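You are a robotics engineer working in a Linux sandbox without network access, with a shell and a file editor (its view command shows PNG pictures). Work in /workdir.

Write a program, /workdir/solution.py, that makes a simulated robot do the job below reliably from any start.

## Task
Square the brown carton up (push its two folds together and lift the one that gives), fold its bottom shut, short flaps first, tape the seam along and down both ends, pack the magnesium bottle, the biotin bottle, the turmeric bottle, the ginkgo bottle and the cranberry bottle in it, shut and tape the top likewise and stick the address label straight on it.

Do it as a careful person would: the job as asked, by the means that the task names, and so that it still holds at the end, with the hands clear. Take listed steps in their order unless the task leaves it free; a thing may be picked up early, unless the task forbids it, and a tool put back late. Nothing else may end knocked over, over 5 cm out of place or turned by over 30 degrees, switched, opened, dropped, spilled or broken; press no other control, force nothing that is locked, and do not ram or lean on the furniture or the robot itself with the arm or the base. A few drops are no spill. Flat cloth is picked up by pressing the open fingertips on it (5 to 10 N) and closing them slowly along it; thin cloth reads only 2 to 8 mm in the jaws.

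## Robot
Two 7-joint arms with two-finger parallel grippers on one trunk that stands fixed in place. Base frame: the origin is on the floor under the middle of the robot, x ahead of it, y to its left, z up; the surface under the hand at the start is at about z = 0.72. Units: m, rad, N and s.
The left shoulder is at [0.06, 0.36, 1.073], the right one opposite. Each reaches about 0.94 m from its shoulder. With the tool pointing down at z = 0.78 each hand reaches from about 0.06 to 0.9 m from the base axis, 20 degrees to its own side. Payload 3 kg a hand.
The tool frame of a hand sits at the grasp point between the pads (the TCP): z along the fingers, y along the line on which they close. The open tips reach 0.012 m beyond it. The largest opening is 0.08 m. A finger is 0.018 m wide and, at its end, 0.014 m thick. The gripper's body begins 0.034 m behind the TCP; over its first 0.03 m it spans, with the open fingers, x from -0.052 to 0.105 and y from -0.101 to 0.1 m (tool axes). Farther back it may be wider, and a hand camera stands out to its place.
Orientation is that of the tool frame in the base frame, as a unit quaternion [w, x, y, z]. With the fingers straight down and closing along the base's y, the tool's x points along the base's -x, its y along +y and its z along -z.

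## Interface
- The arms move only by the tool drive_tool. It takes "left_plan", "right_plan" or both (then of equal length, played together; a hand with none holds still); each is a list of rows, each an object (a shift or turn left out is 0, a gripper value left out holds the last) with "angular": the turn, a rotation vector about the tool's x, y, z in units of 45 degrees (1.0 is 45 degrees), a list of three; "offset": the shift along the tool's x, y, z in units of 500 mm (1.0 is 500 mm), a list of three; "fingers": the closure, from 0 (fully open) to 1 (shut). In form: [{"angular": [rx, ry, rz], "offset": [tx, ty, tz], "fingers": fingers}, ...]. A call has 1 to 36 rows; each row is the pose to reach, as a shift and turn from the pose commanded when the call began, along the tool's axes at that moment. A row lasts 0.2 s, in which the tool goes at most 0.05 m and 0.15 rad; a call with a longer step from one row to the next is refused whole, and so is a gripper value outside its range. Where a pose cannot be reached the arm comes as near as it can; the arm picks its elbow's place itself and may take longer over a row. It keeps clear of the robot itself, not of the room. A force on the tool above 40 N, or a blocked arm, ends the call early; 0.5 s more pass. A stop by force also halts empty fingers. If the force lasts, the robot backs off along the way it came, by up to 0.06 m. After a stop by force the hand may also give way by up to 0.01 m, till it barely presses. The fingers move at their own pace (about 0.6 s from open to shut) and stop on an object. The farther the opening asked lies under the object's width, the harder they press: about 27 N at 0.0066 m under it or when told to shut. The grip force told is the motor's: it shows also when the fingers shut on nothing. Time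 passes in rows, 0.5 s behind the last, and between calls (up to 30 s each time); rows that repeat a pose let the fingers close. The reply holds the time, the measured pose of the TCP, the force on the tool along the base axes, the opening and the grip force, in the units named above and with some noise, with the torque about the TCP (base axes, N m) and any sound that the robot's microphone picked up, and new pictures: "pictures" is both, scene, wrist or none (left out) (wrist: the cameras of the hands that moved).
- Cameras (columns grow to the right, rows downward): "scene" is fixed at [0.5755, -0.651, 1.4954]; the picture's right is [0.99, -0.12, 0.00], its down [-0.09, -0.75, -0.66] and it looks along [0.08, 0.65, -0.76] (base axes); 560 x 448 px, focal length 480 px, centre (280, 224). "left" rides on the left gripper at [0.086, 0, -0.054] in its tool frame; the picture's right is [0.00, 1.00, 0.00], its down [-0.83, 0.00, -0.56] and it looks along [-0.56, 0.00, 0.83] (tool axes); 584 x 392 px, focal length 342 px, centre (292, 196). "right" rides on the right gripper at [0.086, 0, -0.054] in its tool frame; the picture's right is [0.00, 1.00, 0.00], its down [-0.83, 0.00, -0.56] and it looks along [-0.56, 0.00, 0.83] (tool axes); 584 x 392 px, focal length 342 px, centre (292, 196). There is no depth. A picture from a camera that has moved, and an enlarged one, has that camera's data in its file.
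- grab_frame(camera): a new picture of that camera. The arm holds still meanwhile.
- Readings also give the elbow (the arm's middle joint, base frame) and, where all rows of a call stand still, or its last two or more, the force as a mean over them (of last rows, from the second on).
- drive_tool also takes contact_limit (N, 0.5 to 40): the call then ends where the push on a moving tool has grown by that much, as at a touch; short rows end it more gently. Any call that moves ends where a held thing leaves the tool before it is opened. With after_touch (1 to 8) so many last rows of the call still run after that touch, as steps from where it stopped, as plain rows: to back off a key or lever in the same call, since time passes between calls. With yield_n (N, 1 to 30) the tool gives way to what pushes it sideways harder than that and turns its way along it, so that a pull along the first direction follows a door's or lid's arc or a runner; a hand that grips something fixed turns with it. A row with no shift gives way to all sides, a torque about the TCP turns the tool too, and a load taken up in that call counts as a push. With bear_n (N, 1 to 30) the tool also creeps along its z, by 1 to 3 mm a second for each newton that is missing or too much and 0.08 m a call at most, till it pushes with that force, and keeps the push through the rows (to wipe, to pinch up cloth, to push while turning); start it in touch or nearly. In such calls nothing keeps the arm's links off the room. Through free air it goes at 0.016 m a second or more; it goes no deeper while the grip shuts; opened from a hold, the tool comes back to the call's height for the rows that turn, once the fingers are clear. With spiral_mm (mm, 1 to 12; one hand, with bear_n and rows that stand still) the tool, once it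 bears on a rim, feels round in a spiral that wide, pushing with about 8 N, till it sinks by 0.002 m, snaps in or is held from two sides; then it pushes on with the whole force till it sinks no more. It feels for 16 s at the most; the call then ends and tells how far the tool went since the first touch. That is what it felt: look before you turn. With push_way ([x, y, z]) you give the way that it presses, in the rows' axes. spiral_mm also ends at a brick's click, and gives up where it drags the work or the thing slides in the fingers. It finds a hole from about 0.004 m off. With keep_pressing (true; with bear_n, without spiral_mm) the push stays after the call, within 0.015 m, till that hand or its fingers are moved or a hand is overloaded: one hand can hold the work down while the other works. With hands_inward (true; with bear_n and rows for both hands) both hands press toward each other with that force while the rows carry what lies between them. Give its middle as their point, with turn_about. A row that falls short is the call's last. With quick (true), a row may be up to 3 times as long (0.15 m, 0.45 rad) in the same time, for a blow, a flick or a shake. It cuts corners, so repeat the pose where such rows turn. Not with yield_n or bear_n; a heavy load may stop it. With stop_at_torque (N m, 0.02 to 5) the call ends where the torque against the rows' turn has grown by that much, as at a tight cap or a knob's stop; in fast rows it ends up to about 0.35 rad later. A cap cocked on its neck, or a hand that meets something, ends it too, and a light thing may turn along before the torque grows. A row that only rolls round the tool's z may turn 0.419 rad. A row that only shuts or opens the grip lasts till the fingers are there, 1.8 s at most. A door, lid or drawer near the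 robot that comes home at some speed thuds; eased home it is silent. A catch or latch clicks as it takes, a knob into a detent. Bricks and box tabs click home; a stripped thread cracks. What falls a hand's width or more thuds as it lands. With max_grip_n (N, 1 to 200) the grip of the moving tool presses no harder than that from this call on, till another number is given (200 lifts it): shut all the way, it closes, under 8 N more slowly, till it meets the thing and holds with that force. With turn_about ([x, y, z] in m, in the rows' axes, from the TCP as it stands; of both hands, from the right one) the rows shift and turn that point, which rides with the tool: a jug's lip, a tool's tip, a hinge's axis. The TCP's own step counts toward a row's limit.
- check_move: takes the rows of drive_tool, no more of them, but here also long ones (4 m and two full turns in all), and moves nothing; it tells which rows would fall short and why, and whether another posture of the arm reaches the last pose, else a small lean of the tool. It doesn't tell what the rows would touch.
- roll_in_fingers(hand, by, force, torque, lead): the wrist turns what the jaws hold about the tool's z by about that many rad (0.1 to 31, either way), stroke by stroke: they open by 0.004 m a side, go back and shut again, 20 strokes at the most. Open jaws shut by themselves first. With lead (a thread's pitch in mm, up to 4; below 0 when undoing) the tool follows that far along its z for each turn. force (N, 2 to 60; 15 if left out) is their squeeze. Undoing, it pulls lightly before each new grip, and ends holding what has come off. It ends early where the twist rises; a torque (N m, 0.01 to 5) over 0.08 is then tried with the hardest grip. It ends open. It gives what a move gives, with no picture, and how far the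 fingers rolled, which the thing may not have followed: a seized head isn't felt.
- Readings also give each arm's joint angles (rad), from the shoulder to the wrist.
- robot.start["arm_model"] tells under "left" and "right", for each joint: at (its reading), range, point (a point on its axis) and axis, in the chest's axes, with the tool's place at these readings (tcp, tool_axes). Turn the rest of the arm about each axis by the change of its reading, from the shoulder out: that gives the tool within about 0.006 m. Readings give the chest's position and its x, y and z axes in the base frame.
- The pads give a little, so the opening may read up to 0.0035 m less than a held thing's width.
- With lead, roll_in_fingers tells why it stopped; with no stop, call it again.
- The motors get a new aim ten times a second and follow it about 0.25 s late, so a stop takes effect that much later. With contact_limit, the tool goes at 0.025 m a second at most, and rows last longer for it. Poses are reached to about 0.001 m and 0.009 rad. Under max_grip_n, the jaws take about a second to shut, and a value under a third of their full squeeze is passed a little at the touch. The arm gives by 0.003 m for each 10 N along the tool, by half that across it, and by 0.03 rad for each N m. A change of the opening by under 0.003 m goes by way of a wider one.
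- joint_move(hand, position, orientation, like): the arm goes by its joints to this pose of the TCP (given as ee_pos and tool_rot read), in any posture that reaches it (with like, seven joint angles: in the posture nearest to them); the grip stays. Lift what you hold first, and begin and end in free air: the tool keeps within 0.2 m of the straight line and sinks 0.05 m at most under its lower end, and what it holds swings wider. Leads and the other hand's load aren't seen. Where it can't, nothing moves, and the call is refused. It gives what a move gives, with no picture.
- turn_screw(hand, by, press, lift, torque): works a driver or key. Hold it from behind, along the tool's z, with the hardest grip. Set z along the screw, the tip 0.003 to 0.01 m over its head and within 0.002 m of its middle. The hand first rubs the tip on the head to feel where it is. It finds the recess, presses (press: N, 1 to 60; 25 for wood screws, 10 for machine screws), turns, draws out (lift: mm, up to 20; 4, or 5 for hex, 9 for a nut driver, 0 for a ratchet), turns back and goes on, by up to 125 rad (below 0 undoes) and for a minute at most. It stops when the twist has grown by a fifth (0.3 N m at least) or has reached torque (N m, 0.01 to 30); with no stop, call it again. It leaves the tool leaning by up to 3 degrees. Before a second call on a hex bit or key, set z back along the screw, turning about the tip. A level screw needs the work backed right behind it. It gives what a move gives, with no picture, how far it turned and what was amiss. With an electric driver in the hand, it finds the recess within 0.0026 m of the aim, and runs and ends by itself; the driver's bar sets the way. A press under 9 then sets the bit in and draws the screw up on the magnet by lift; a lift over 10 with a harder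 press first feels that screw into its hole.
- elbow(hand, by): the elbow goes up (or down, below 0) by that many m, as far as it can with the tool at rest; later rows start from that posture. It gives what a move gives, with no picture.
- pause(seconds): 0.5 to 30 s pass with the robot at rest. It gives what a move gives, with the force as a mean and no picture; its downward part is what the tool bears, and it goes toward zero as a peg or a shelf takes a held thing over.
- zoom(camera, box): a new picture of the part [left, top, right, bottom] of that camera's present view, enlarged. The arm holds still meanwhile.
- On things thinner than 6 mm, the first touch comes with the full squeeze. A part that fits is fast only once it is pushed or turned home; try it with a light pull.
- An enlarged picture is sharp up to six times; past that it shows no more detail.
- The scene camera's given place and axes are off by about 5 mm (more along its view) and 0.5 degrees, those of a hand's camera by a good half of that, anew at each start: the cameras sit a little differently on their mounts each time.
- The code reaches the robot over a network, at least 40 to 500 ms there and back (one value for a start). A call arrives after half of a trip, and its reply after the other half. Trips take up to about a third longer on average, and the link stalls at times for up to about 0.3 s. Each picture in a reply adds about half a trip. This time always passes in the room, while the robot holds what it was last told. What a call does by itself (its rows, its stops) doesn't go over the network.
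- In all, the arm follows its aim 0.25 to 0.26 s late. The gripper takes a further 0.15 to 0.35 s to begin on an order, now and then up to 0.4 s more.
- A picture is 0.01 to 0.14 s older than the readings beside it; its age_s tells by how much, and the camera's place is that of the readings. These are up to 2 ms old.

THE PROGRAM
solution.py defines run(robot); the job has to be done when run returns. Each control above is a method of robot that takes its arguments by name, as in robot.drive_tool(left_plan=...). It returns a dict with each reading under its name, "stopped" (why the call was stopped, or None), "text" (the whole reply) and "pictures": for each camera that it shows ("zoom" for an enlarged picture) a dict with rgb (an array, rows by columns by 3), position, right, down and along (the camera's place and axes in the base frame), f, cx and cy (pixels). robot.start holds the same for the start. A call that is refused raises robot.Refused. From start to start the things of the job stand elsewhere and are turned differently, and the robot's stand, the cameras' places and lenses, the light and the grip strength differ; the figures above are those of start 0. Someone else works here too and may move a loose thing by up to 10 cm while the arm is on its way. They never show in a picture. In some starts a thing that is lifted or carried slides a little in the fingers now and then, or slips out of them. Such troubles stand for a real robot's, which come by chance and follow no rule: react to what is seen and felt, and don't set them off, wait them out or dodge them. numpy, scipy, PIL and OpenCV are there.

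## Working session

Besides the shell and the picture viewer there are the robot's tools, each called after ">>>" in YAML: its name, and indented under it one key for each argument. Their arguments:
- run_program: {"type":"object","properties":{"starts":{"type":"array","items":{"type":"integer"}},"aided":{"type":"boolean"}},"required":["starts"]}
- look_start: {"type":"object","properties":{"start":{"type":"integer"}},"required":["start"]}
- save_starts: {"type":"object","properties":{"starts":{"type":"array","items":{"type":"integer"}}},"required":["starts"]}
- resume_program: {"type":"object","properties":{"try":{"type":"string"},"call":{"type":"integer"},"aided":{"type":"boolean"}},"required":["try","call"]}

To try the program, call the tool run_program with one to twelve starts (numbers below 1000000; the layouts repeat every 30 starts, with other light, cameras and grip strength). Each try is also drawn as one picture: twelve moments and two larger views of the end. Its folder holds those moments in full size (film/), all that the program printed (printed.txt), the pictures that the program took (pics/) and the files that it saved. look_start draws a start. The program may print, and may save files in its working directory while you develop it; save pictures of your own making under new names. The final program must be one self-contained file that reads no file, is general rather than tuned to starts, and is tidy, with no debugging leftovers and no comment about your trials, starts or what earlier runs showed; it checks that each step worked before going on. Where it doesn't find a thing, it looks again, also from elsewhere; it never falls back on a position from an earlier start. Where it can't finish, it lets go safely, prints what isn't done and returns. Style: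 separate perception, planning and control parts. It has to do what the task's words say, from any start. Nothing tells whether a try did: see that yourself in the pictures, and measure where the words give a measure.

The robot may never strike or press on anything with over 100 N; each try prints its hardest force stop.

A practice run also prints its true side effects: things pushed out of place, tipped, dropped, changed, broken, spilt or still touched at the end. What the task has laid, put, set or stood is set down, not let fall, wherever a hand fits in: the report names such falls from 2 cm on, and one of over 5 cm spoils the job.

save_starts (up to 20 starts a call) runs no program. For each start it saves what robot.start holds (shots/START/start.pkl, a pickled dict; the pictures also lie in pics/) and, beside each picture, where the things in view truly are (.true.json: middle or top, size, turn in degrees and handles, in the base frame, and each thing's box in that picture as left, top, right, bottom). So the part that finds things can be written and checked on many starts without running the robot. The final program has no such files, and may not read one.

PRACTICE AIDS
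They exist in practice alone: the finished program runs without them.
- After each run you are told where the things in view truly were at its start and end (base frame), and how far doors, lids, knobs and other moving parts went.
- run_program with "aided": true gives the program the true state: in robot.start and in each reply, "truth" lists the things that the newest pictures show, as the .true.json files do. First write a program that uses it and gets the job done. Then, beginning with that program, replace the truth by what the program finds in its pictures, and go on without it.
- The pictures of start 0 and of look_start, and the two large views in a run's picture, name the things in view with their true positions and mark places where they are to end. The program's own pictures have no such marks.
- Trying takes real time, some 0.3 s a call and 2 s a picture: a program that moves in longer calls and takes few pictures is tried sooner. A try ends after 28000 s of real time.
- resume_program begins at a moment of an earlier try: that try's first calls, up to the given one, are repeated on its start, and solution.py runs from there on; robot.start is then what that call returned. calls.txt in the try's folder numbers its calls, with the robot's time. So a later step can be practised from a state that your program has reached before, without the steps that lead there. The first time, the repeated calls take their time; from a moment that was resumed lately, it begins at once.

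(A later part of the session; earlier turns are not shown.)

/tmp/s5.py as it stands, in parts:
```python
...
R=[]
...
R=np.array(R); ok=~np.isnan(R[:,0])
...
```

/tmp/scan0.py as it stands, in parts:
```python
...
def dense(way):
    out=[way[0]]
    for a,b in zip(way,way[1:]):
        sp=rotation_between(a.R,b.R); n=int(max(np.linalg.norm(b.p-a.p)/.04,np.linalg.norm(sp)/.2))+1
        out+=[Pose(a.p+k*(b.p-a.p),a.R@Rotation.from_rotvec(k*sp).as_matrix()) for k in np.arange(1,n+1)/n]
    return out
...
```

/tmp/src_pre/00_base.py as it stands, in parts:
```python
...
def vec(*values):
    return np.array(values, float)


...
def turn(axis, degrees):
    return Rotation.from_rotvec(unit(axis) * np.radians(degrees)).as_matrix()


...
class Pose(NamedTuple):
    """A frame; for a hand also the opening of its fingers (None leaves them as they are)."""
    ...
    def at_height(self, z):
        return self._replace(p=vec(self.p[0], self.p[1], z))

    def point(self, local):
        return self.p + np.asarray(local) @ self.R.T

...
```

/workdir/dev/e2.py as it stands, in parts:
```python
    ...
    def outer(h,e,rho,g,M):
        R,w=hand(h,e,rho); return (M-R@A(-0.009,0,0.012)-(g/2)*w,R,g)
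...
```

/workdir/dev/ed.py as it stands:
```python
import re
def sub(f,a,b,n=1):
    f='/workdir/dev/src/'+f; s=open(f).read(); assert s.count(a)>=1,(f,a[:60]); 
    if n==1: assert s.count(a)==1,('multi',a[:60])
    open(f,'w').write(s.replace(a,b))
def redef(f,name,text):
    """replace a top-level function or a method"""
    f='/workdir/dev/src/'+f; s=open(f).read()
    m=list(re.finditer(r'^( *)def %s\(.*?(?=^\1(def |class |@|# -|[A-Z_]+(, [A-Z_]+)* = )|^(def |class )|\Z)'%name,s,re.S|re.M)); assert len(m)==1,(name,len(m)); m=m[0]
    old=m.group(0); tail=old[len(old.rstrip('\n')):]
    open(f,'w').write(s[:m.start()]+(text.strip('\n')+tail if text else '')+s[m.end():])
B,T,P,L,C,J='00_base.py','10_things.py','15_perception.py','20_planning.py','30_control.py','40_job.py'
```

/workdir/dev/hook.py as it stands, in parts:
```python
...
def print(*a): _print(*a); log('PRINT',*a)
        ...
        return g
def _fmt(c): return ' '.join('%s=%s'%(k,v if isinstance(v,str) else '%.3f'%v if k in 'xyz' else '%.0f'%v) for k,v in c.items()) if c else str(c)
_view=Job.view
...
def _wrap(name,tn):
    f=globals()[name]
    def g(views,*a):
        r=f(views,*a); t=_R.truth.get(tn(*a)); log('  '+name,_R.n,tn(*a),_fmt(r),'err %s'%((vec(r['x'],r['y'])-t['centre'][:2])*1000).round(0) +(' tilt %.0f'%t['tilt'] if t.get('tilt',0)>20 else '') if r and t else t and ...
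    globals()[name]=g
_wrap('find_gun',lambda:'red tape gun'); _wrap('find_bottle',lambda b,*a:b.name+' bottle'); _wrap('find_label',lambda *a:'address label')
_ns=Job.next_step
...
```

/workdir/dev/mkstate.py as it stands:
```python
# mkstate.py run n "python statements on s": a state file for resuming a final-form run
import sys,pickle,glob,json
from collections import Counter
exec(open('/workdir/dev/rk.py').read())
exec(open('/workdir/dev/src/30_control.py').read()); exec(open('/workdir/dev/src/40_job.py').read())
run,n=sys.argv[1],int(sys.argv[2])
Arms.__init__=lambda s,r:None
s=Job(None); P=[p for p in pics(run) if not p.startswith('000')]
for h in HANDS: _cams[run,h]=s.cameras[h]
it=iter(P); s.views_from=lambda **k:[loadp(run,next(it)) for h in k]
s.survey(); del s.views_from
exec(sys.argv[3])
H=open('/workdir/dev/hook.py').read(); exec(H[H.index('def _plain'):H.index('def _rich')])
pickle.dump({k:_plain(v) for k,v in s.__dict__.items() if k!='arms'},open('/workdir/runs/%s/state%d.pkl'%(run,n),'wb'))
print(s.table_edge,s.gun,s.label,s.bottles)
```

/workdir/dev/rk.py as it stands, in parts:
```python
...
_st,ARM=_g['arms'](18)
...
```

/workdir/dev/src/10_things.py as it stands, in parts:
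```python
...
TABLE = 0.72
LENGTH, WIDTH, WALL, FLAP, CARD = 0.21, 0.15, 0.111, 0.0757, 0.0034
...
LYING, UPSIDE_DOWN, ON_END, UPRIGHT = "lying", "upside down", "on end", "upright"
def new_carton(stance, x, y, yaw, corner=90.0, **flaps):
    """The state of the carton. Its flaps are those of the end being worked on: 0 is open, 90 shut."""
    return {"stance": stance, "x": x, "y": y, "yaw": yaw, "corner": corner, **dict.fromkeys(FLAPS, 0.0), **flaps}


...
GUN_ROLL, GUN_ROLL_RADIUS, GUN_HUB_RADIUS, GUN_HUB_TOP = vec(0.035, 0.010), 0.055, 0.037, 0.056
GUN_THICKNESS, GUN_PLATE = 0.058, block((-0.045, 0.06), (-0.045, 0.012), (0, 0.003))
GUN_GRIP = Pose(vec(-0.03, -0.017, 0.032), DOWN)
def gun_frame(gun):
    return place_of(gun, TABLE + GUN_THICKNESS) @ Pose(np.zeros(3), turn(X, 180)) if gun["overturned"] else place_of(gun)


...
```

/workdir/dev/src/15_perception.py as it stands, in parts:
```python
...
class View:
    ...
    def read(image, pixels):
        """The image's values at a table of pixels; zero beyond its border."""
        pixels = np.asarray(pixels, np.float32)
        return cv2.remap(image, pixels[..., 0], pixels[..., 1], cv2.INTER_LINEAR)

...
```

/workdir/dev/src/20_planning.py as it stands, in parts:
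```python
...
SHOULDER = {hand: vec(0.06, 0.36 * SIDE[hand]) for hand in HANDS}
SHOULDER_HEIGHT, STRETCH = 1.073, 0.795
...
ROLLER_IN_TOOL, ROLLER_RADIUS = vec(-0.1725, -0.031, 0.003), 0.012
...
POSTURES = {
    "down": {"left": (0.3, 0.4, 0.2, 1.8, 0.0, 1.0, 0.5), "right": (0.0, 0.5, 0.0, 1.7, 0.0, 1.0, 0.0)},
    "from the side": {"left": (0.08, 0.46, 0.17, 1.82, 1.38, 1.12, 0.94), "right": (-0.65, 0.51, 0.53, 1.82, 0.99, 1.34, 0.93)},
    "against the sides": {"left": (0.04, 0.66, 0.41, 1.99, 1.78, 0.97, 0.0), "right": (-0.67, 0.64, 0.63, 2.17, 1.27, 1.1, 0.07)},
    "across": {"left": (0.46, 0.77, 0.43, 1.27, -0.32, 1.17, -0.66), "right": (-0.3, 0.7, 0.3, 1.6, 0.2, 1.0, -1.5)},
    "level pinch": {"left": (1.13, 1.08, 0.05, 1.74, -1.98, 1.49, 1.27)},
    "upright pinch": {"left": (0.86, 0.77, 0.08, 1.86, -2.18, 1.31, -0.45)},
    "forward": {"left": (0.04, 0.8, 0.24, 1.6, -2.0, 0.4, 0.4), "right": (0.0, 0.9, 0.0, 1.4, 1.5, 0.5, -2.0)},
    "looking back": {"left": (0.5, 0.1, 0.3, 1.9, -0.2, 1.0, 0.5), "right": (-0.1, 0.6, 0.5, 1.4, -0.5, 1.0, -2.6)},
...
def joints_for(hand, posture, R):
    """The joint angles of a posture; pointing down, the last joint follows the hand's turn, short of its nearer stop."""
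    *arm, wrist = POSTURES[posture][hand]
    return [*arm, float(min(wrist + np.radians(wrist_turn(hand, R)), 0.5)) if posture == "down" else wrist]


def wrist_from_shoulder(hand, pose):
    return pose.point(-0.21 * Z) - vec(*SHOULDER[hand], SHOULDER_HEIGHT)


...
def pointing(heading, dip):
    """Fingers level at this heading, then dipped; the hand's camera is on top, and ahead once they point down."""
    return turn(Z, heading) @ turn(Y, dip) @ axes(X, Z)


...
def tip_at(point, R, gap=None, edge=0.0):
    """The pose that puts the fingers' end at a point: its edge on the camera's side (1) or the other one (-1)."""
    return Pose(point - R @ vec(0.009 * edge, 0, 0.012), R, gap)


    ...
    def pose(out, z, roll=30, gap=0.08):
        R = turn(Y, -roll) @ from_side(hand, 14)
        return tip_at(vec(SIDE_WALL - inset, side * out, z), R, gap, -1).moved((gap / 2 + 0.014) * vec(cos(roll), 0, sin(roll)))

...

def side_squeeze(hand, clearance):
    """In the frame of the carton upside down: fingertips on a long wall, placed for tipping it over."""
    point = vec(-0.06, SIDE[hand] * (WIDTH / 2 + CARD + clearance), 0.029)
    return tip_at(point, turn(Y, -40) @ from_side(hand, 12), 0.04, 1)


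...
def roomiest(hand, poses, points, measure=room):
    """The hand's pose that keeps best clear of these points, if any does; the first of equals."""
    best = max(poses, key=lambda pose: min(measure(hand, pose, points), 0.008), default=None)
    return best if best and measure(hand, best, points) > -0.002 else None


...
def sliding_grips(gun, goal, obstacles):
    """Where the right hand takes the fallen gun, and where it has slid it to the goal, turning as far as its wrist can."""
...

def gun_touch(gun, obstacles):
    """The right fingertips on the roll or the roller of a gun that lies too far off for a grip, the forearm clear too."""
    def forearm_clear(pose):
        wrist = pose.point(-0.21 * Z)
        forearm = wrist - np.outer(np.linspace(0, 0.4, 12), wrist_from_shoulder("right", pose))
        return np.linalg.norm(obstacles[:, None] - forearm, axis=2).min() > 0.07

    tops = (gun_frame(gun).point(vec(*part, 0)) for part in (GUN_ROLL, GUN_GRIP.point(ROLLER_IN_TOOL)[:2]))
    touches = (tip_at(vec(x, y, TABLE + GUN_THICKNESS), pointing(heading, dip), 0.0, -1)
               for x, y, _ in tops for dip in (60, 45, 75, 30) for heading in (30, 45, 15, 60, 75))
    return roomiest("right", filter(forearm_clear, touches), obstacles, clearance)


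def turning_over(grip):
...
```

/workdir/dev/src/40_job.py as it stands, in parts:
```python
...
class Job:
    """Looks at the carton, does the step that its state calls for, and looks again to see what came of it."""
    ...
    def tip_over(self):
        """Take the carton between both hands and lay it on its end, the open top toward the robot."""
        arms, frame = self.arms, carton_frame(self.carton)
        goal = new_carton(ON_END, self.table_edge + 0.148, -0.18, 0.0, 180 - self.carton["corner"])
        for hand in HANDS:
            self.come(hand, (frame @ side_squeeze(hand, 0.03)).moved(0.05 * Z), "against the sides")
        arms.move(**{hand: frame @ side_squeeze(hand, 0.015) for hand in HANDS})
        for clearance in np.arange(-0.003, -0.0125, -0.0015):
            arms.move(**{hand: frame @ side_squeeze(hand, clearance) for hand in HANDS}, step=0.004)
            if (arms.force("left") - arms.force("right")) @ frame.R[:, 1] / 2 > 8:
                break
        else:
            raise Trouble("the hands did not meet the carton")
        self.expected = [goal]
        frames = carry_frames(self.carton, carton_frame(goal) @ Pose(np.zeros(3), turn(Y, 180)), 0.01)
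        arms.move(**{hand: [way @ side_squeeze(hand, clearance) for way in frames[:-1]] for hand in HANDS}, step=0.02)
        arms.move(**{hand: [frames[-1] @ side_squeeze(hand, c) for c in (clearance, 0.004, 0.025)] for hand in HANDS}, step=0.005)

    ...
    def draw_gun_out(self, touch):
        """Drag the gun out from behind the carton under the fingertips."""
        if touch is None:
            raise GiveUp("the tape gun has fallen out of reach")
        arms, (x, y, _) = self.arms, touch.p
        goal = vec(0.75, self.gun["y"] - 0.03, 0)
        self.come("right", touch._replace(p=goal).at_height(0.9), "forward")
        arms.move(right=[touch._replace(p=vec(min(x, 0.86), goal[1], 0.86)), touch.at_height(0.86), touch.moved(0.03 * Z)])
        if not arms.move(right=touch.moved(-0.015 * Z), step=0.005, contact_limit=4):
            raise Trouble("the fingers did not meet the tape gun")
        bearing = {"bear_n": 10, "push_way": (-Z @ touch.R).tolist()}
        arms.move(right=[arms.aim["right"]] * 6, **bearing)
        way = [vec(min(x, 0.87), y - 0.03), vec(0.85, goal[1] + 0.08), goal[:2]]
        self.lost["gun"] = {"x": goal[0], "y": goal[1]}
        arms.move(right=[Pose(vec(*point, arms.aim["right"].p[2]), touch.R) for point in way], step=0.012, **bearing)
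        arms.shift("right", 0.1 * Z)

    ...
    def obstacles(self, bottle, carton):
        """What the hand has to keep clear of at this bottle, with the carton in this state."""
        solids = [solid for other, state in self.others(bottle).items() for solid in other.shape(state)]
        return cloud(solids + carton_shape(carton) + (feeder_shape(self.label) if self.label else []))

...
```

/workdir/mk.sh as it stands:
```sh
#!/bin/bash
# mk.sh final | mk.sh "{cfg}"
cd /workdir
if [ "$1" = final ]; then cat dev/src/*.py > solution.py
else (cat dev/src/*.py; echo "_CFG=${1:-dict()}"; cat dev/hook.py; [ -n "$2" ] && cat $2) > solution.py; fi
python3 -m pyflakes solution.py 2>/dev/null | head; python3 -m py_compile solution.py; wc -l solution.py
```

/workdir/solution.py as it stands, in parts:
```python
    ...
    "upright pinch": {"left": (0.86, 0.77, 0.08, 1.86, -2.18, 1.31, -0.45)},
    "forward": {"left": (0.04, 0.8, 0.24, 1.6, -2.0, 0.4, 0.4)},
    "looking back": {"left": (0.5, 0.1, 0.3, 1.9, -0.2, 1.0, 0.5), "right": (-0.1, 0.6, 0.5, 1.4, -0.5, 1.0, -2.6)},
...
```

```bash
cd /workdir; cat > /tmp/t5.py <<'E'
exec(open('/tmp/scan0.py').read())
a=ARM['right']
def run(way,q):
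    q=np.array(q,float); q,e=a.ik(way[0].p,way[0].R,q,n=80,centre=.02); m=9
    for i,p in enumerate(dense(way)):
        q,e=a.ik(p.p,p.R,q,n=8,centre=.02); mm=np.minimum(q-a.lim[:,0],a.lim[:,1]-q)
        if e>.004: return ' F%d'%(mm.argmin()+1)
        m=min(m,mm.min())
    return '%3d'%(100*m)
def one(k):
    heading,dip,roll=k; out=[]
    for x,y in ((.85,-.18),(.86,-.08),(.91,-.135),(.963,-.214),(.99,-.3)):
        t=tip_at(vec(x,y,TABLE+.058),pointing(heading,dip)@turn(Z,roll),0.,-1); goal=vec(.75,-.467,0)
        if STRETCH-np.linalg.norm(wrist_from_shoulder('right',t))<0: out.append('  -'); continue
        way=[t._replace(p=goal).at_height(1.08),t._replace(p=goal).at_height(.9),t._replace(p=vec(min(x,.86),goal[1],.86)),t.at_height(.86),t]+[Pose(vec(*p,t.p[2]),t.R) for p in (vec(min(x,.87),y-.03),vec(.85,goal[1]+.08),goal[:2])]
        out.append(run(way,POSTURES['from the side']['right']))
    return k,out
with Pool(2) as p:
    for k,o in p.map(one,[(h,d,r) for r in (-30,-45) for d in (30,45,60,75) for h in (15,30,45,60)]): print(k,*o)
E
time python3 /tmp/t5.py
```

```text
(15, 30, -30)  F5   5  F4  F7  F2
(30, 30, -30)  59  46  33  F2  F2
(45, 30, -30)  57  46  37  F2   -
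(60, 30, -30)  56  47  30   -   -
(15, 45, -30)  44   5   4  F7  F7
(30, 45, -30)  57  48  40  F7   -
(45, 45, -30)  65  55  39   -   -
(60, 45, -30)  62  52  26   -   -
(15, 60, -30)  F7  F7  F7   -   -
(30, 60, -30)  19  F7  F7   -   -
(45, 60, -30)  46  27  F2   -   -
(60, 60, -30)  63  48   -   -   -
(15, 75, -30)  F7   -   -   -   -
(30, 75, -30)  F7   -   -   -   -
(45, 75, -30)  16   -   -   -   -
(60, 75, -30)  42   -   -   -   -
(15, 30, -45)  F5   5  F4  F2  F2
(30, 30, -45)  58  46  33  F2  F2
(45, 30, -45)  57  46  38  F2   -
(60, 30, -45)  55  47  31   -   -
(15, 45, -45)  17  29  26  F7  F7
(30, 45, -45)  55  53  41  F2   -
(45, 45, -45)  65  55  40   -   -
(60, 45, -45)  61  52  29   -   -
(15, 60, -45)   9  F7  F7   -   -
(30, 60, -45)  41  21  22   -   -
(45, 60, -45)  67  50  22   -   -
(60, 60, -45)  63  49   -   -   -
(15, 75, -45)  F7   -   -   -   -
(30, 75, -45)  13   -   -   -   -
(45, 75, -45)  40   -   -   -   -
(60, 75, -45)  57   -   -   -   -
real	0m1.893s
user	0m3.414s
sys	0m0.044s
```

```bash
cd /workdir; sed -i "s/POSTURES\['from the side'\]\['right'\]/(0,.5,0,1.7,0,.6,-2.6)/; s/for r in (-30,-45) for d in (30,45,60,75) for h in (15,30,45,60)/for r in (30,45,90) for d in (30,45,60,75) for h in (0,10,20,30)/" /tmp/t5.py; python3 /tmp/t5.py; python3 - <<'E'
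exec(open('/tmp/scan0.py').read())
print(ARM['right'].lim)
E
```

```text
(0, 30, 30)  F6  F6  F6  F6  F6
(10, 30, 30)  F6  F6  F6  F2  F2
(20, 30, 30)  F6  F6  F6  F2  F2
(30, 30, 30)  11   9   9  F2  F7
(0, 45, 30)  11  11  11  F2  F2
(10, 45, 30)   8   8   8  F2  F2
(20, 45, 30)  12  12  12  F2   -
(30, 45, 30)  14  14  14  F2   -
(0, 60, 30)  50  51  31   -   -
(10, 60, 30)  42  42  32   -   -
(20, 60, 30)  17  17  17   -   -
(30, 60, 30)   4   4   4   -   -
(0, 75, 30)  60   -   -   -   -
(10, 75, 30)  60   -   -   -   -
(20, 75, 30)  44   -   -   -   -
(30, 75, 30)  26   -   -   -   -
(0, 30, 45)  F6  F6  F6  F6  F6
(10, 30, 45)  F6  F6  F6  F2  F2
(20, 30, 45)   7   7   8  F2  F2
(30, 30, 45)  17  15  16  F2  F2
(0, 45, 45)  12  12  12  F2  F2
(10, 45, 45)  16  16  16  F2  F2
(20, 45, 45)  F7  F7  F7  F7   -
(30, 45, 45)   5   5   5  F2   -
(0, 60, 45)  50  50  32   -   -
(10, 60, 45)  55  54  34   -   -
(20, 60, 45)  36  36  32   -   -
(30, 60, 45)  16  16  16   -   -
(0, 75, 45)  61   -   -   -   -
(10, 75, 45)  61   -   -   -   -
(20, 75, 45)  60   -   -   -   -
(30, 75, 45)  49   -   -   -   -
(0, 30, 90)  F6  F6  F6  F6  F6
(10, 30, 90)  F7  F7  F7  F7  F7
(20, 30, 90)  F7  F7  F7  F7  F7
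(30, 30, 90)  F7  F7  F7  F7  F7
(0, 45, 90)  10  11  11  F2  F2
(10, 45, 90)  20  20  20  F2  F2
(20, 45, 90)  22  22  22  F2   -
(30, 45, 90)  22  22  22  F2   -
(0, 60, 90)  50  50  35   -   -
(10, 60, 90)  55  54  37   -   -
(20, 60, 90)  64  55  36   -   -
(30, 60, 90)  68  55  32   -   -
(0, 75, 90)  63  39   -   -   -
(10, 75, 90)  63  40   -   -   -
(20, 75, 90)  62  39   -   -   -
(30, 75, 90)  61   -   -   -   -
[[-2.862  2.862]
 [-1.728  1.728]
 [-2.862  2.862]
 [ 0.105  3.037]
 [-2.862  2.862]
 [-0.576  3.124]
 [-3.648  2.077]]
```

```bash
cd /workdir; cat > /tmp/e.py <<'E'
exec(open('/workdir/dev/ed.py').read())
redef(L,'gun_touch','''def gun_touch(gun, obstacles):
    """The right fingertips on the roll or the roller of a gun that lies too far off for a grip, the forearm clear too."""
    def forearm_clear(pose):
        wrist = pose.point(-0.21 * Z)
        forearm = wrist - np.outer(np.linspace(0, 0.4, 12), wrist_from_shoulder("right", pose))
        return np.linalg.norm(obstacles[:, None] - forearm, axis=2).min() > 0.065

    roll, roller = (gun_frame(gun).point(vec(*part, 0)) for part in (GUN_ROLL, GUN_GRIP.point(ROLLER_IN_TOOL)[:2]))
    leans = [pointing(heading, dip) @ turn(Z, -45) for dip in (60, 45, 75, 30) for heading in (30, 45, 60, 75) if dip <= heading + 30]
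    touches = [tip_at(vec(x, y, TABLE + GUN_THICKNESS), R, 0.0, -1) for x, y, _ in (roll, roll - 0.028 * X, roller) for R in leans]
    within_reach = [pose for pose in touches if np.hypot(*(pose.p[:2] - SHOULDER["right"])) < 0.9]
    return roomiest("right", filter(forearm_clear, within_reach), obstacles, clearance)
''')
sub(J,'at_height(0.9), "forward")','at_height(0.9), "from the side")')
sub(L,'''"forward": {"left": (0.04, 0.8, 0.24, 1.6, -2.0, 0.4, 0.4), "right": (0.0, 0.9, 0.0, 1.4, 1.5, 0.5, -2.0)},''','''"forward": {"left": (0.04, 0.8, 0.24, 1.6, -2.0, 0.4, 0.4)},''')
sub(L,'def side_squeeze(hand, clearance):','def side_squeeze(hand, apart):')
sub(L,'(WIDTH / 2 + CARD + clearance), 0.029)','(WIDTH / 2 + CARD + apart), 0.029)')
sub(J,'for clearance in np.arange(-0.003','for apart in np.arange(-0.003')
sub(J,'side_squeeze(hand, clearance)','side_squeeze(hand, apart)',0)
sub(J,'for c in (clearance, 0.004, 0.025)','for c in (apart, 0.004, 0.025)')
E
python3 /tmp/e.py; cat > /tmp/t6.py <<'E'
exec(open('/tmp/scan0.py').read())
a=ARM['right']
def run(way,q):
    q=np.array(q,float); q,e=a.ik(way[0].p,way[0].R,q,n=80,centre=.02); m=9
    for i,p in enumerate(dense(way)):
        q,e=a.ik(p.p,p.R,q,n=10,centre=.02); mm=np.minimum(q-a.lim[:,0],a.lim[:,1]-q)
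        if e>.008: return 'F%d'%(mm.argmin()+1)
    return 'ok'
home=dict(x=.729,y=-.437,yaw=11.,overturned=False)
def one(seed):
    r=np.random.default_rng(seed)
    s=Job(None); s.table_edge=.544; s.label=dict(x=.925,y=.22,yaw=0.,z=.795)
    s.carton=new_carton(UPSIDE_DOWN,.646,-.123,0,88,left=42.,right=48.,far=88.,near=88.); ob=s.obstacles(None,s.carton)
    g=dict(x=r.uniform(.83,.99),y=r.uniform(-.35,-.03),yaw=r.uniform(-120,-60),overturned=bool(r.integers(2)))
    if seed<3: g=(dict(x=.975,y=-.18,yaw=-94,overturned=True),dict(x=.84,y=-.03,yaw=-70,overturned=False),dict(x=.9,y=-.1,yaw=-90,overturned=False))[seed]
    gs=sliding_grips(g,home,ob)
    if gs: return g,'slide '+run([gs[0].at_height(1.08),gs[0],gs[1]],joints_for('right','down',gs[0].R))
    t=gun_touch(g,ob)
    if not t: return g,'none'
    goal=vec(.75,-.467,0); x,y,_=t.p
    way=[t._replace(p=goal).at_height(1.08),t._replace(p=goal).at_height(.9),t._replace(p=vec(min(x,.86),goal[1],.86)),t.at_height(.86),t]+[Pose(vec(*p,t.p[2]),t.R) for p in (vec(min(x,.87),y-.03),vec(.85,goal[1]+.08),goal[:2])]
    return g,'touch '+run(way,POSTURES['from the side']['right']),t.p.round(3),t.R[:,2].round(2)
with Pool(2) as p: R=p.map(one,range(120))
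print(Counter(r[1] for r in R)); print(R[:3])
for r in R:
    if 'ok' not in r[1]: print({k:round(v,2) for k,v in r[0].items()},*r[1:])
E
time python3 /tmp/t6.py
```

```text
Counter({'touch ok': 98, 'none': 14, 'slide ok': 4, 'touch F2': 2, 'slide F4': 1, 'touch F4': 1})
[({'x': 0.975, 'y': -0.18, 'yaw': -94, 'overturned': True}, 'touch ok', array([ 0.928, -0.211,  0.791]), array([ 0.61,  0.35, -0.71])), ({'x': 0.84, 'y': -0.03, 'yaw': -70, 'overturned': False}, 'none'), ({'x': 0.9, 'y': -0.1, 'yaw': -90, 'overturned': False}, 'touch ok', array([ 0.902, -0.135,  0.791]), array([ 0.35,  0.61, -0.71]))]
{'x': 0.84, 'y': -0.03, 'yaw': -70, 'overturned': 0} none
{'x': 0.98, 'y': -0.19, 'yaw': -61.43, 'overturned': 1} none
{'x': 0.87, 'y': -0.05, 'yaw': -108.64, 'overturned': 0} none
{'x': 0.97, 'y': -0.08, 'yaw': -71.34, 'overturned': 1} none
{'x': 0.97, 'y': -0.07, 'yaw': -74.06, 'overturned': 1} none
{'x': 0.83, 'y': -0.07, 'yaw': -105.44, 'overturned': 0} none
{'x': 0.96, 'y': -0.35, 'yaw': -106.11, 'overturned': 0} touch F2 [ 0.957 -0.381  0.791] [ 0.61  0.35 -0.71]
{'x': 0.86, 'y': -0.3, 'yaw': -80.14, 'overturned': 0} slide F4
{'x': 0.96, 'y': -0.03, 'yaw': -79.06, 'overturned': 1} none
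{'x': 0.98, 'y': -0.33, 'yaw': -64.62, 'overturned': 0} none
{'x': 0.99, 'y': -0.08, 'yaw': -106.94, 'overturned': 1} none
{'x': 0.95, 'y': -0.06, 'yaw': -75.04, 'overturned': 1} touch F4 [ 0.909 -0.101  0.79 ] [ 0.43  0.75 -0.5 ]
{'x': 0.92, 'y': -0.06, 'yaw': -106.43, 'overturned': 0} none
{'x': 0.98, 'y': -0.23, 'yaw': -72.91, 'overturned': 0} none
{'x': 0.99, 'y': -0.34, 'yaw': -112.63, 'overturned': 1} touch F2 [ 0.958 -0.362  0.791] [ 0.61  0.35 -0.71]
{'x': 0.86, 'y': -0.07, 'yaw': -62.57, 'overturned': 1} none
{'x': 0.98, 'y': -0.05, 'yaw': -103.35, 'overturned': 1} none
{'x': 0.98, 'y': -0.12, 'yaw': -70.86, 'overturned': 1} none
real	0m9.135s
user	0m15.250s
sys	0m2.488s
```

```bash
cd /workdir; cat > /tmp/e.py <<'E'
exec(open('/workdir/dev/ed.py').read())
sub(L,'''    leans = [pointing(heading, dip) @ turn(Z, -45) for dip in (60, 45, 75, 30) for heading in (30, 45, 60, 75) if dip <= heading + 30]
''','''    leans = [pointing(heading, dip) @ turn(Z, twist) for twist in (-45, -90) for dip in (60, 45, 75, 30)
             for heading in (30, 45, 60, 75) if dip <= heading + 30]
''')
sub(L,'''    touches = [tip_at(vec(x, y, TABLE + GUN_THICKNESS), R, 0.0, -1) for x, y, _ in (roll, roll - 0.028 * X, roller) for R in leans]''',
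'''    touches = [tip_at(vec(x, y, TABLE + GUN_THICKNESS + 0.004), R, 0.0) for x, y, _ in (roll, roll - 0.028 * X, roller) for R in leans]''')
E
python3 /tmp/e.py; python3 /tmp/t6.py; grep -h -A12 "find_gun\|PRINT" runs/079_start92/log.txt | tail -14 | cut -c1-200;  grep -h "find_gun\|PRINT" runs/076_start70/log.txt | tail -8 | cut -c1-200
```

```text
Counter({'touch ok': 97, 'none': 11, 'touch F4': 6, 'slide ok': 4, 'touch F2': 1, 'slide F4': 1})
[({'x': 0.975, 'y': -0.18, 'yaw': -94, 'overturned': True}, 'touch ok', array([ 0.927, -0.218,  0.79 ]), array([ 0.61,  0.35, -0.71])), ({'x': 0.84, 'y': -0.03, 'yaw': -70, 'overturned': False}, 'touch ok', array([ 0.843, -0.183,  0.794]), array([ 0.07,  0.25, -0.97])), ({'x': 0.9, 'y': -0.1, 'yaw': -90, 'overturned': False}, 'touch ok', array([ 0.848, -0.247,  0.792]), array([ 0.35,  0.35, -0.87]))]
{'x': 0.98, 'y': -0.19, 'yaw': -61.43, 'overturned': 1} none
{'x': 0.96, 'y': -0.09, 'yaw': -89.08, 'overturned': 1} touch F4 [ 0.916 -0.136  0.788] [ 0.43  0.75 -0.5 ]
{'x': 0.97, 'y': -0.26, 'yaw': -83.81, 'overturned': 1} touch F4 [ 0.956 -0.298  0.79 ] [ 0.61  0.35 -0.71]
{'x': 0.87, 'y': -0.05, 'yaw': -108.64, 'overturned': 0} none
{'x': 0.97, 'y': -0.08, 'yaw': -71.34, 'overturned': 1} none
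{'x': 0.97, 'y': -0.07, 'yaw': -74.06, 'overturned': 1} none
{'x': 0.97, 'y': -0.33, 'yaw': -79.64, 'overturned': 0} touch F4 [ 0.955 -0.365  0.79 ] [ 0.61  0.35 -0.71]
{'x': 0.83, 'y': -0.07, 'yaw': -105.44, 'overturned': 0} none
{'x': 0.95, 'y': -0.13, 'yaw': -63.48, 'overturned': 0} touch F4 [ 0.936 -0.162  0.788] [ 0.61  0.61 -0.5 ]
{'x': 0.96, 'y': -0.07, 'yaw': -106.9, 'overturned': 1} touch F4 [ 0.91  -0.111  0.788] [ 0.43  0.75 -0.5 ]
{'x': 0.96, 'y': -0.35, 'yaw': -106.11, 'overturned': 0} touch F2 [ 0.957 -0.389  0.79 ] [ 0.61  0.35 -0.71]
{'x': 0.86, 'y': -0.3, 'yaw': -80.14, 'overturned': 0} slide F4
{'x': 0.96, 'y': -0.03, 'yaw': -79.06, 'overturned': 1} none
{'x': 0.98, 'y': -0.33, 'yaw': -64.62, 'overturned': 0} none
{'x': 0.99, 'y': -0.08, 'yaw': -106.94, 'overturned': 1} none
{'x': 0.92, 'y': -0.06, 'yaw': -106.43, 'overturned': 0} touch F4 [ 0.911 -0.103  0.788] [ 0.43  0.75 -0.5 ]
{'x': 0.98, 'y': -0.23, 'yaw': -72.91, 'overturned': 0} none
{'x': 0.98, 'y': -0.05, 'yaw': -103.35, 'overturned': 1} none
{'x': 0.98, 'y': -0.12, 'yaw': -70.86, 'overturned': 1} none
  see 227 upside down x=0.644 y=-0.132 yaw=1 corner=88 right=52 far=88 left=53 near=88 sup 0.88 err [-1. -1.  0.] 0 bbf=52 bw=92 fbf=52 lbf=88 lw=88 rbf=88 rw=88
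STEP fetch_gun call 227 t=423 wall 450
  find_gun 233 red tape gun x=0.863 y=-0.019 yaw=-107 
REFUSED come:1491 it found no way there; nothing moved
PRINT Trying again: it found no way there; nothing moved
  see 239 upside down x=0.644 y=-0.132 yaw=1 corner=88 right=52 far=88 left=52 near=88 sup 0.89 err [-2. -1.  0.] -0 bbf=52 bw=92 fbf=52 lbf=88 lw=88 rbf=88 rw=88
STEP fetch_gun call 239 t=440 wall 474
  find_gun 245 red tape gun x=0.864 y=-0.019 yaw=-107 
REFUSED come:1491 it found no way there; nothing moved
PRINT Trying again: it found no way there; nothing moved
  see 251 upside down x=0.644 y=-0.132 yaw=1 corner=88 right=52 far=88 left=52 near=88 sup 0.88 err [-1. -1.  0.] 0 bbf=52 bw=92 fbf=52 lbf=88 lw=88 rbf=88 rw=88
STEP fetch_gun call 251 t=457 wall 496
STOPPED by dev
END t=457 calls 251 wall 496
  find_gun 177 red tape gun None 
  find_gun 181 red tape gun None 
  find_gun 183 red tape gun None 
  find_gun 185 red tape gun None 
PRINT Trying again: the right hand does not reach its goal
PRINT While backing off: the left hand does not reach its goal
PRINT Giving up: the left hand does not reach its goal
PRINT While backing off: the left hand does not reach its goal
```

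```bash
cd /workdir; python3 - <<'E'
p='dev/hook.py'; s=open(p).read()
s=s.replace("def g(views,*a):\n        r=f(views,*a);","def g(views,*a,**k):\n        r=f(views,*a,**k);").replace("_wrap('find_gun',lambda:","_wrap('find_gun',lambda *a:")
s=s.replace("v if isinstance(v,str) else","v if isinstance(v,(str,bool)) else")
open(p,'w').write(s)
E
python3 dev/mkstate.py 083_start121 184 "s.carton=new_carton(UPSIDE_DOWN,.646,-.123,0,88,left=46.,right=48.,far=88.,near=88.); s.lost={'gun':dict(x=.85,y=-.2)}; print(s.gun); s.gun=dict(x=.729,y=-.437,yaw=11.,overturned=False)"; ./mk.sh "dict(state='/workdir/runs/083_start121/state184.pkl',stop=['tip_over'],maxtries=7,maxtrouble=4)"; python3 dev/lint.py
```

```text
{'x': np.float64(0.7260116781221089), 'y': np.float64(-0.4066871131998646), 'yaw': np.float64(11.239434441452183), 'overturned': False}
0.5420000000000001 {'x': 0.729, 'y': -0.437, 'yaw': 11.0, 'overturned': False} {'x': np.float64(0.9360860706887167), 'y': np.float64(0.2104474291422214), 'yaw': np.float64(-25.807408263907853), 'z': 0.7949999999999999} {'magnesium': {'stance': 'upright', 'x': np.float64(0.6018117729514644), 'y': np.float64(0.1296032233355392), 'yaw': 0.0, 'floor': 0.72}, 'biotin': {'stance': 'upright', 'x': np.float64(0.6527419921976294), 'y': np.float64(0.23829390920017904), 'yaw': 0.0, 'floor': 0.72}, 'turmeric': {'stance': 'upright', 'x': np.float64(0.7027012546772451), 'y': np.float64(0.13130904814651106), 'yaw': 0.0, 'floor': 0.72}, 'ginkgo': {'stance': 'upright', 'x': np.float64(0.7584033365169986), 'y': np.float64(0.23945425536670276), 'yaw': 0.0, 'floor': 0.72}, 'cranberry': {'stance': 'upright', 'x': np.float64(0.8200996139961093), 'y': np.float64(0.1660127097512767), 'yaw': 0.0, 'floor': 0.72}}
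2507 solution.py
long lines 6 max 146
```

>>> resume_program:
  try: "083_start121"
  call: 184
  aided: true

```text
start 121: the program ran to its end; ended at 561 s after 95 calls; force stops 0; side effects: order gun on the floor; picture: runs/088_start121/film.png
truly, at the start (base frame, m): brown carton middle [0.7, -0.036, 0.722], turned -96.0 degrees; magnesium bottle middle [0.602, 0.129, 0.764], turned -65.0 degrees; brown carton inside top [0.651, -0.031, 0.798], turned -96.0 degrees; biotin bottle middle [0.653, 0.239, 0.758], turned -87.0 degrees; turmeric bottle middle [0.703, 0.132, 0.763], turned -60.0 degrees; ginkgo bottle middle [0.759, 0.24, 0.761], turned -113.0 degrees; cranberry bottle middle [0.821, 0.166, 0.762], turned -101.0 degrees; address label middle [0.936, 0.211, 0.795], turned -115.0 degrees; brown carton back bottom flap middle [0.591, -0.176, 0.731], turned to 0.0 degrees (shut 90.0, open 0.0); brown carton right bottom flap middle [0.592, -0.206, 0.724], turned to -0.0 degrees (shut 90.0, open 0.0); brown carton back wall middle [0.685, -0.185, 0.731], turned to 178.0 degrees (shut 90.0, open 0.0); brown carton right wall middle [0.682, -0.216, 0.724], turned to 2.0 degrees (shut 90.0, open 0.0); brown carton front bottom flap middle [0.607, -0.026, 0.722], turned to 0.0 degrees (shut 90.0, open 0.0); brown carton left bottom flap middle [0.614, 0.003, 0.728], turned to 0.0 degrees (shut 90.0, open 0.0); display hook middle [0.721, 0.363, 0.755], turned -90.0 degrees; stand post middle [0.815, 0.375, 0.809], turned -90.0 degrees
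truly, at the end (base frame, m): brown carton middle [0.644, -0.02, 0.851], turned -175.0 degrees; magnesium bottle middle [0.602, 0.129, 0.764], turned -65.0 degrees; brown carton inside top [0.651, -0.097, 0.901], turned -175.0 degrees; biotin bottle middle [0.653, 0.239, 0.758], turned -87.0 degrees; turmeric bottle middle [0.703, 0.132, 0.763], turned -60.0 degrees; ginkgo bottle middle [0.759, 0.24, 0.761], turned -113.0 degrees; cranberry bottle middle [0.821, 0.166, 0.762], turned -101.0 degrees; address label middle [0.936, 0.211, 0.795], turned -115.0 degrees; brown carton front bottom flap middle [0.647, -0.051, 0.931], turned to 52.2 degrees (shut 90.0, open 0.0); brown carton right bottom flap middle [0.58, -0.104, 0.904], turned to 88.6 degrees (shut 90.0, open 0.0); brown carton left bottom flap middle [0.716, -0.09, 0.904], turned to 88.6 degrees (shut 90.0, open 0.0); brown carton back bottom flap middle [0.649, -0.144, 0.931], turned to 52.2 degrees (shut 90.0, open 0.0); brown carton right wall middle [0.542, -0.106, 0.851], turned to 87.9 degrees (shut 90.0, open 0.0); brown carton back wall middle [0.652, -0.174, 0.851], turned to 92.1 degrees (shut 90.0, open 0.0); brown carton front top flap middle [0.644, -0.022, 0.758], turned to 1.6 degrees (shut 90.0, open 0.0); brown carton right top flap middle [0.542, -0.106, 0.762], turned to -0.0 degrees (shut 90.0, open 0.0)
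truly, parts that move: brown carton back bottom flap turns from 90 (shut) to 0 (open) degrees: 0 at the start, -1.4 to 90.1 on the way, 52.2 at the end; brown carton right bottom flap turns from 90 (shut) to 0 (open) degrees: -0 at the start, -0 to 92.2 on the way, 88.6 at the end; brown carton back wall turns from 90 (shut) to 0 (open) degrees: 178 at the start, 45 to 178 on the way, 92.1 at the end; brown carton right wall turns from 90 (shut) to 0 (open) degrees: 2 at the start, 2 to 135 on the way, 87.9 at the end; brown carton front bottom flap turns from 90 (shut) to 0 (open) degrees: 0 at the start, -1.5 to 90.1 on the way, 52.2 at the end; brown carton left bottom flap turns from 90 (shut) to 0 (open) degrees: 0 at the start, 0 to 91.1 on the way, 88.6 at the end; brown carton left wall turns from 90 (shut) to 0 (open) degrees: 2 at the start, 2 to 135 on the way, 87.9 at the end; brown carton left top flap turns from 90 (shut) to 0 (open) degrees: 0 at the start, 0 to 0 on the way, 0 at the end
Giving up: the tape gun is nowhere to be seen
Not done: shutting and taping the bottom; packing the magnesium bottle; packing the biotin bottle; packing the turmeric bottle; packing the ginkgo bottle; packing the cranberry bottle; shutting and taping the top; sticking the label on
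```

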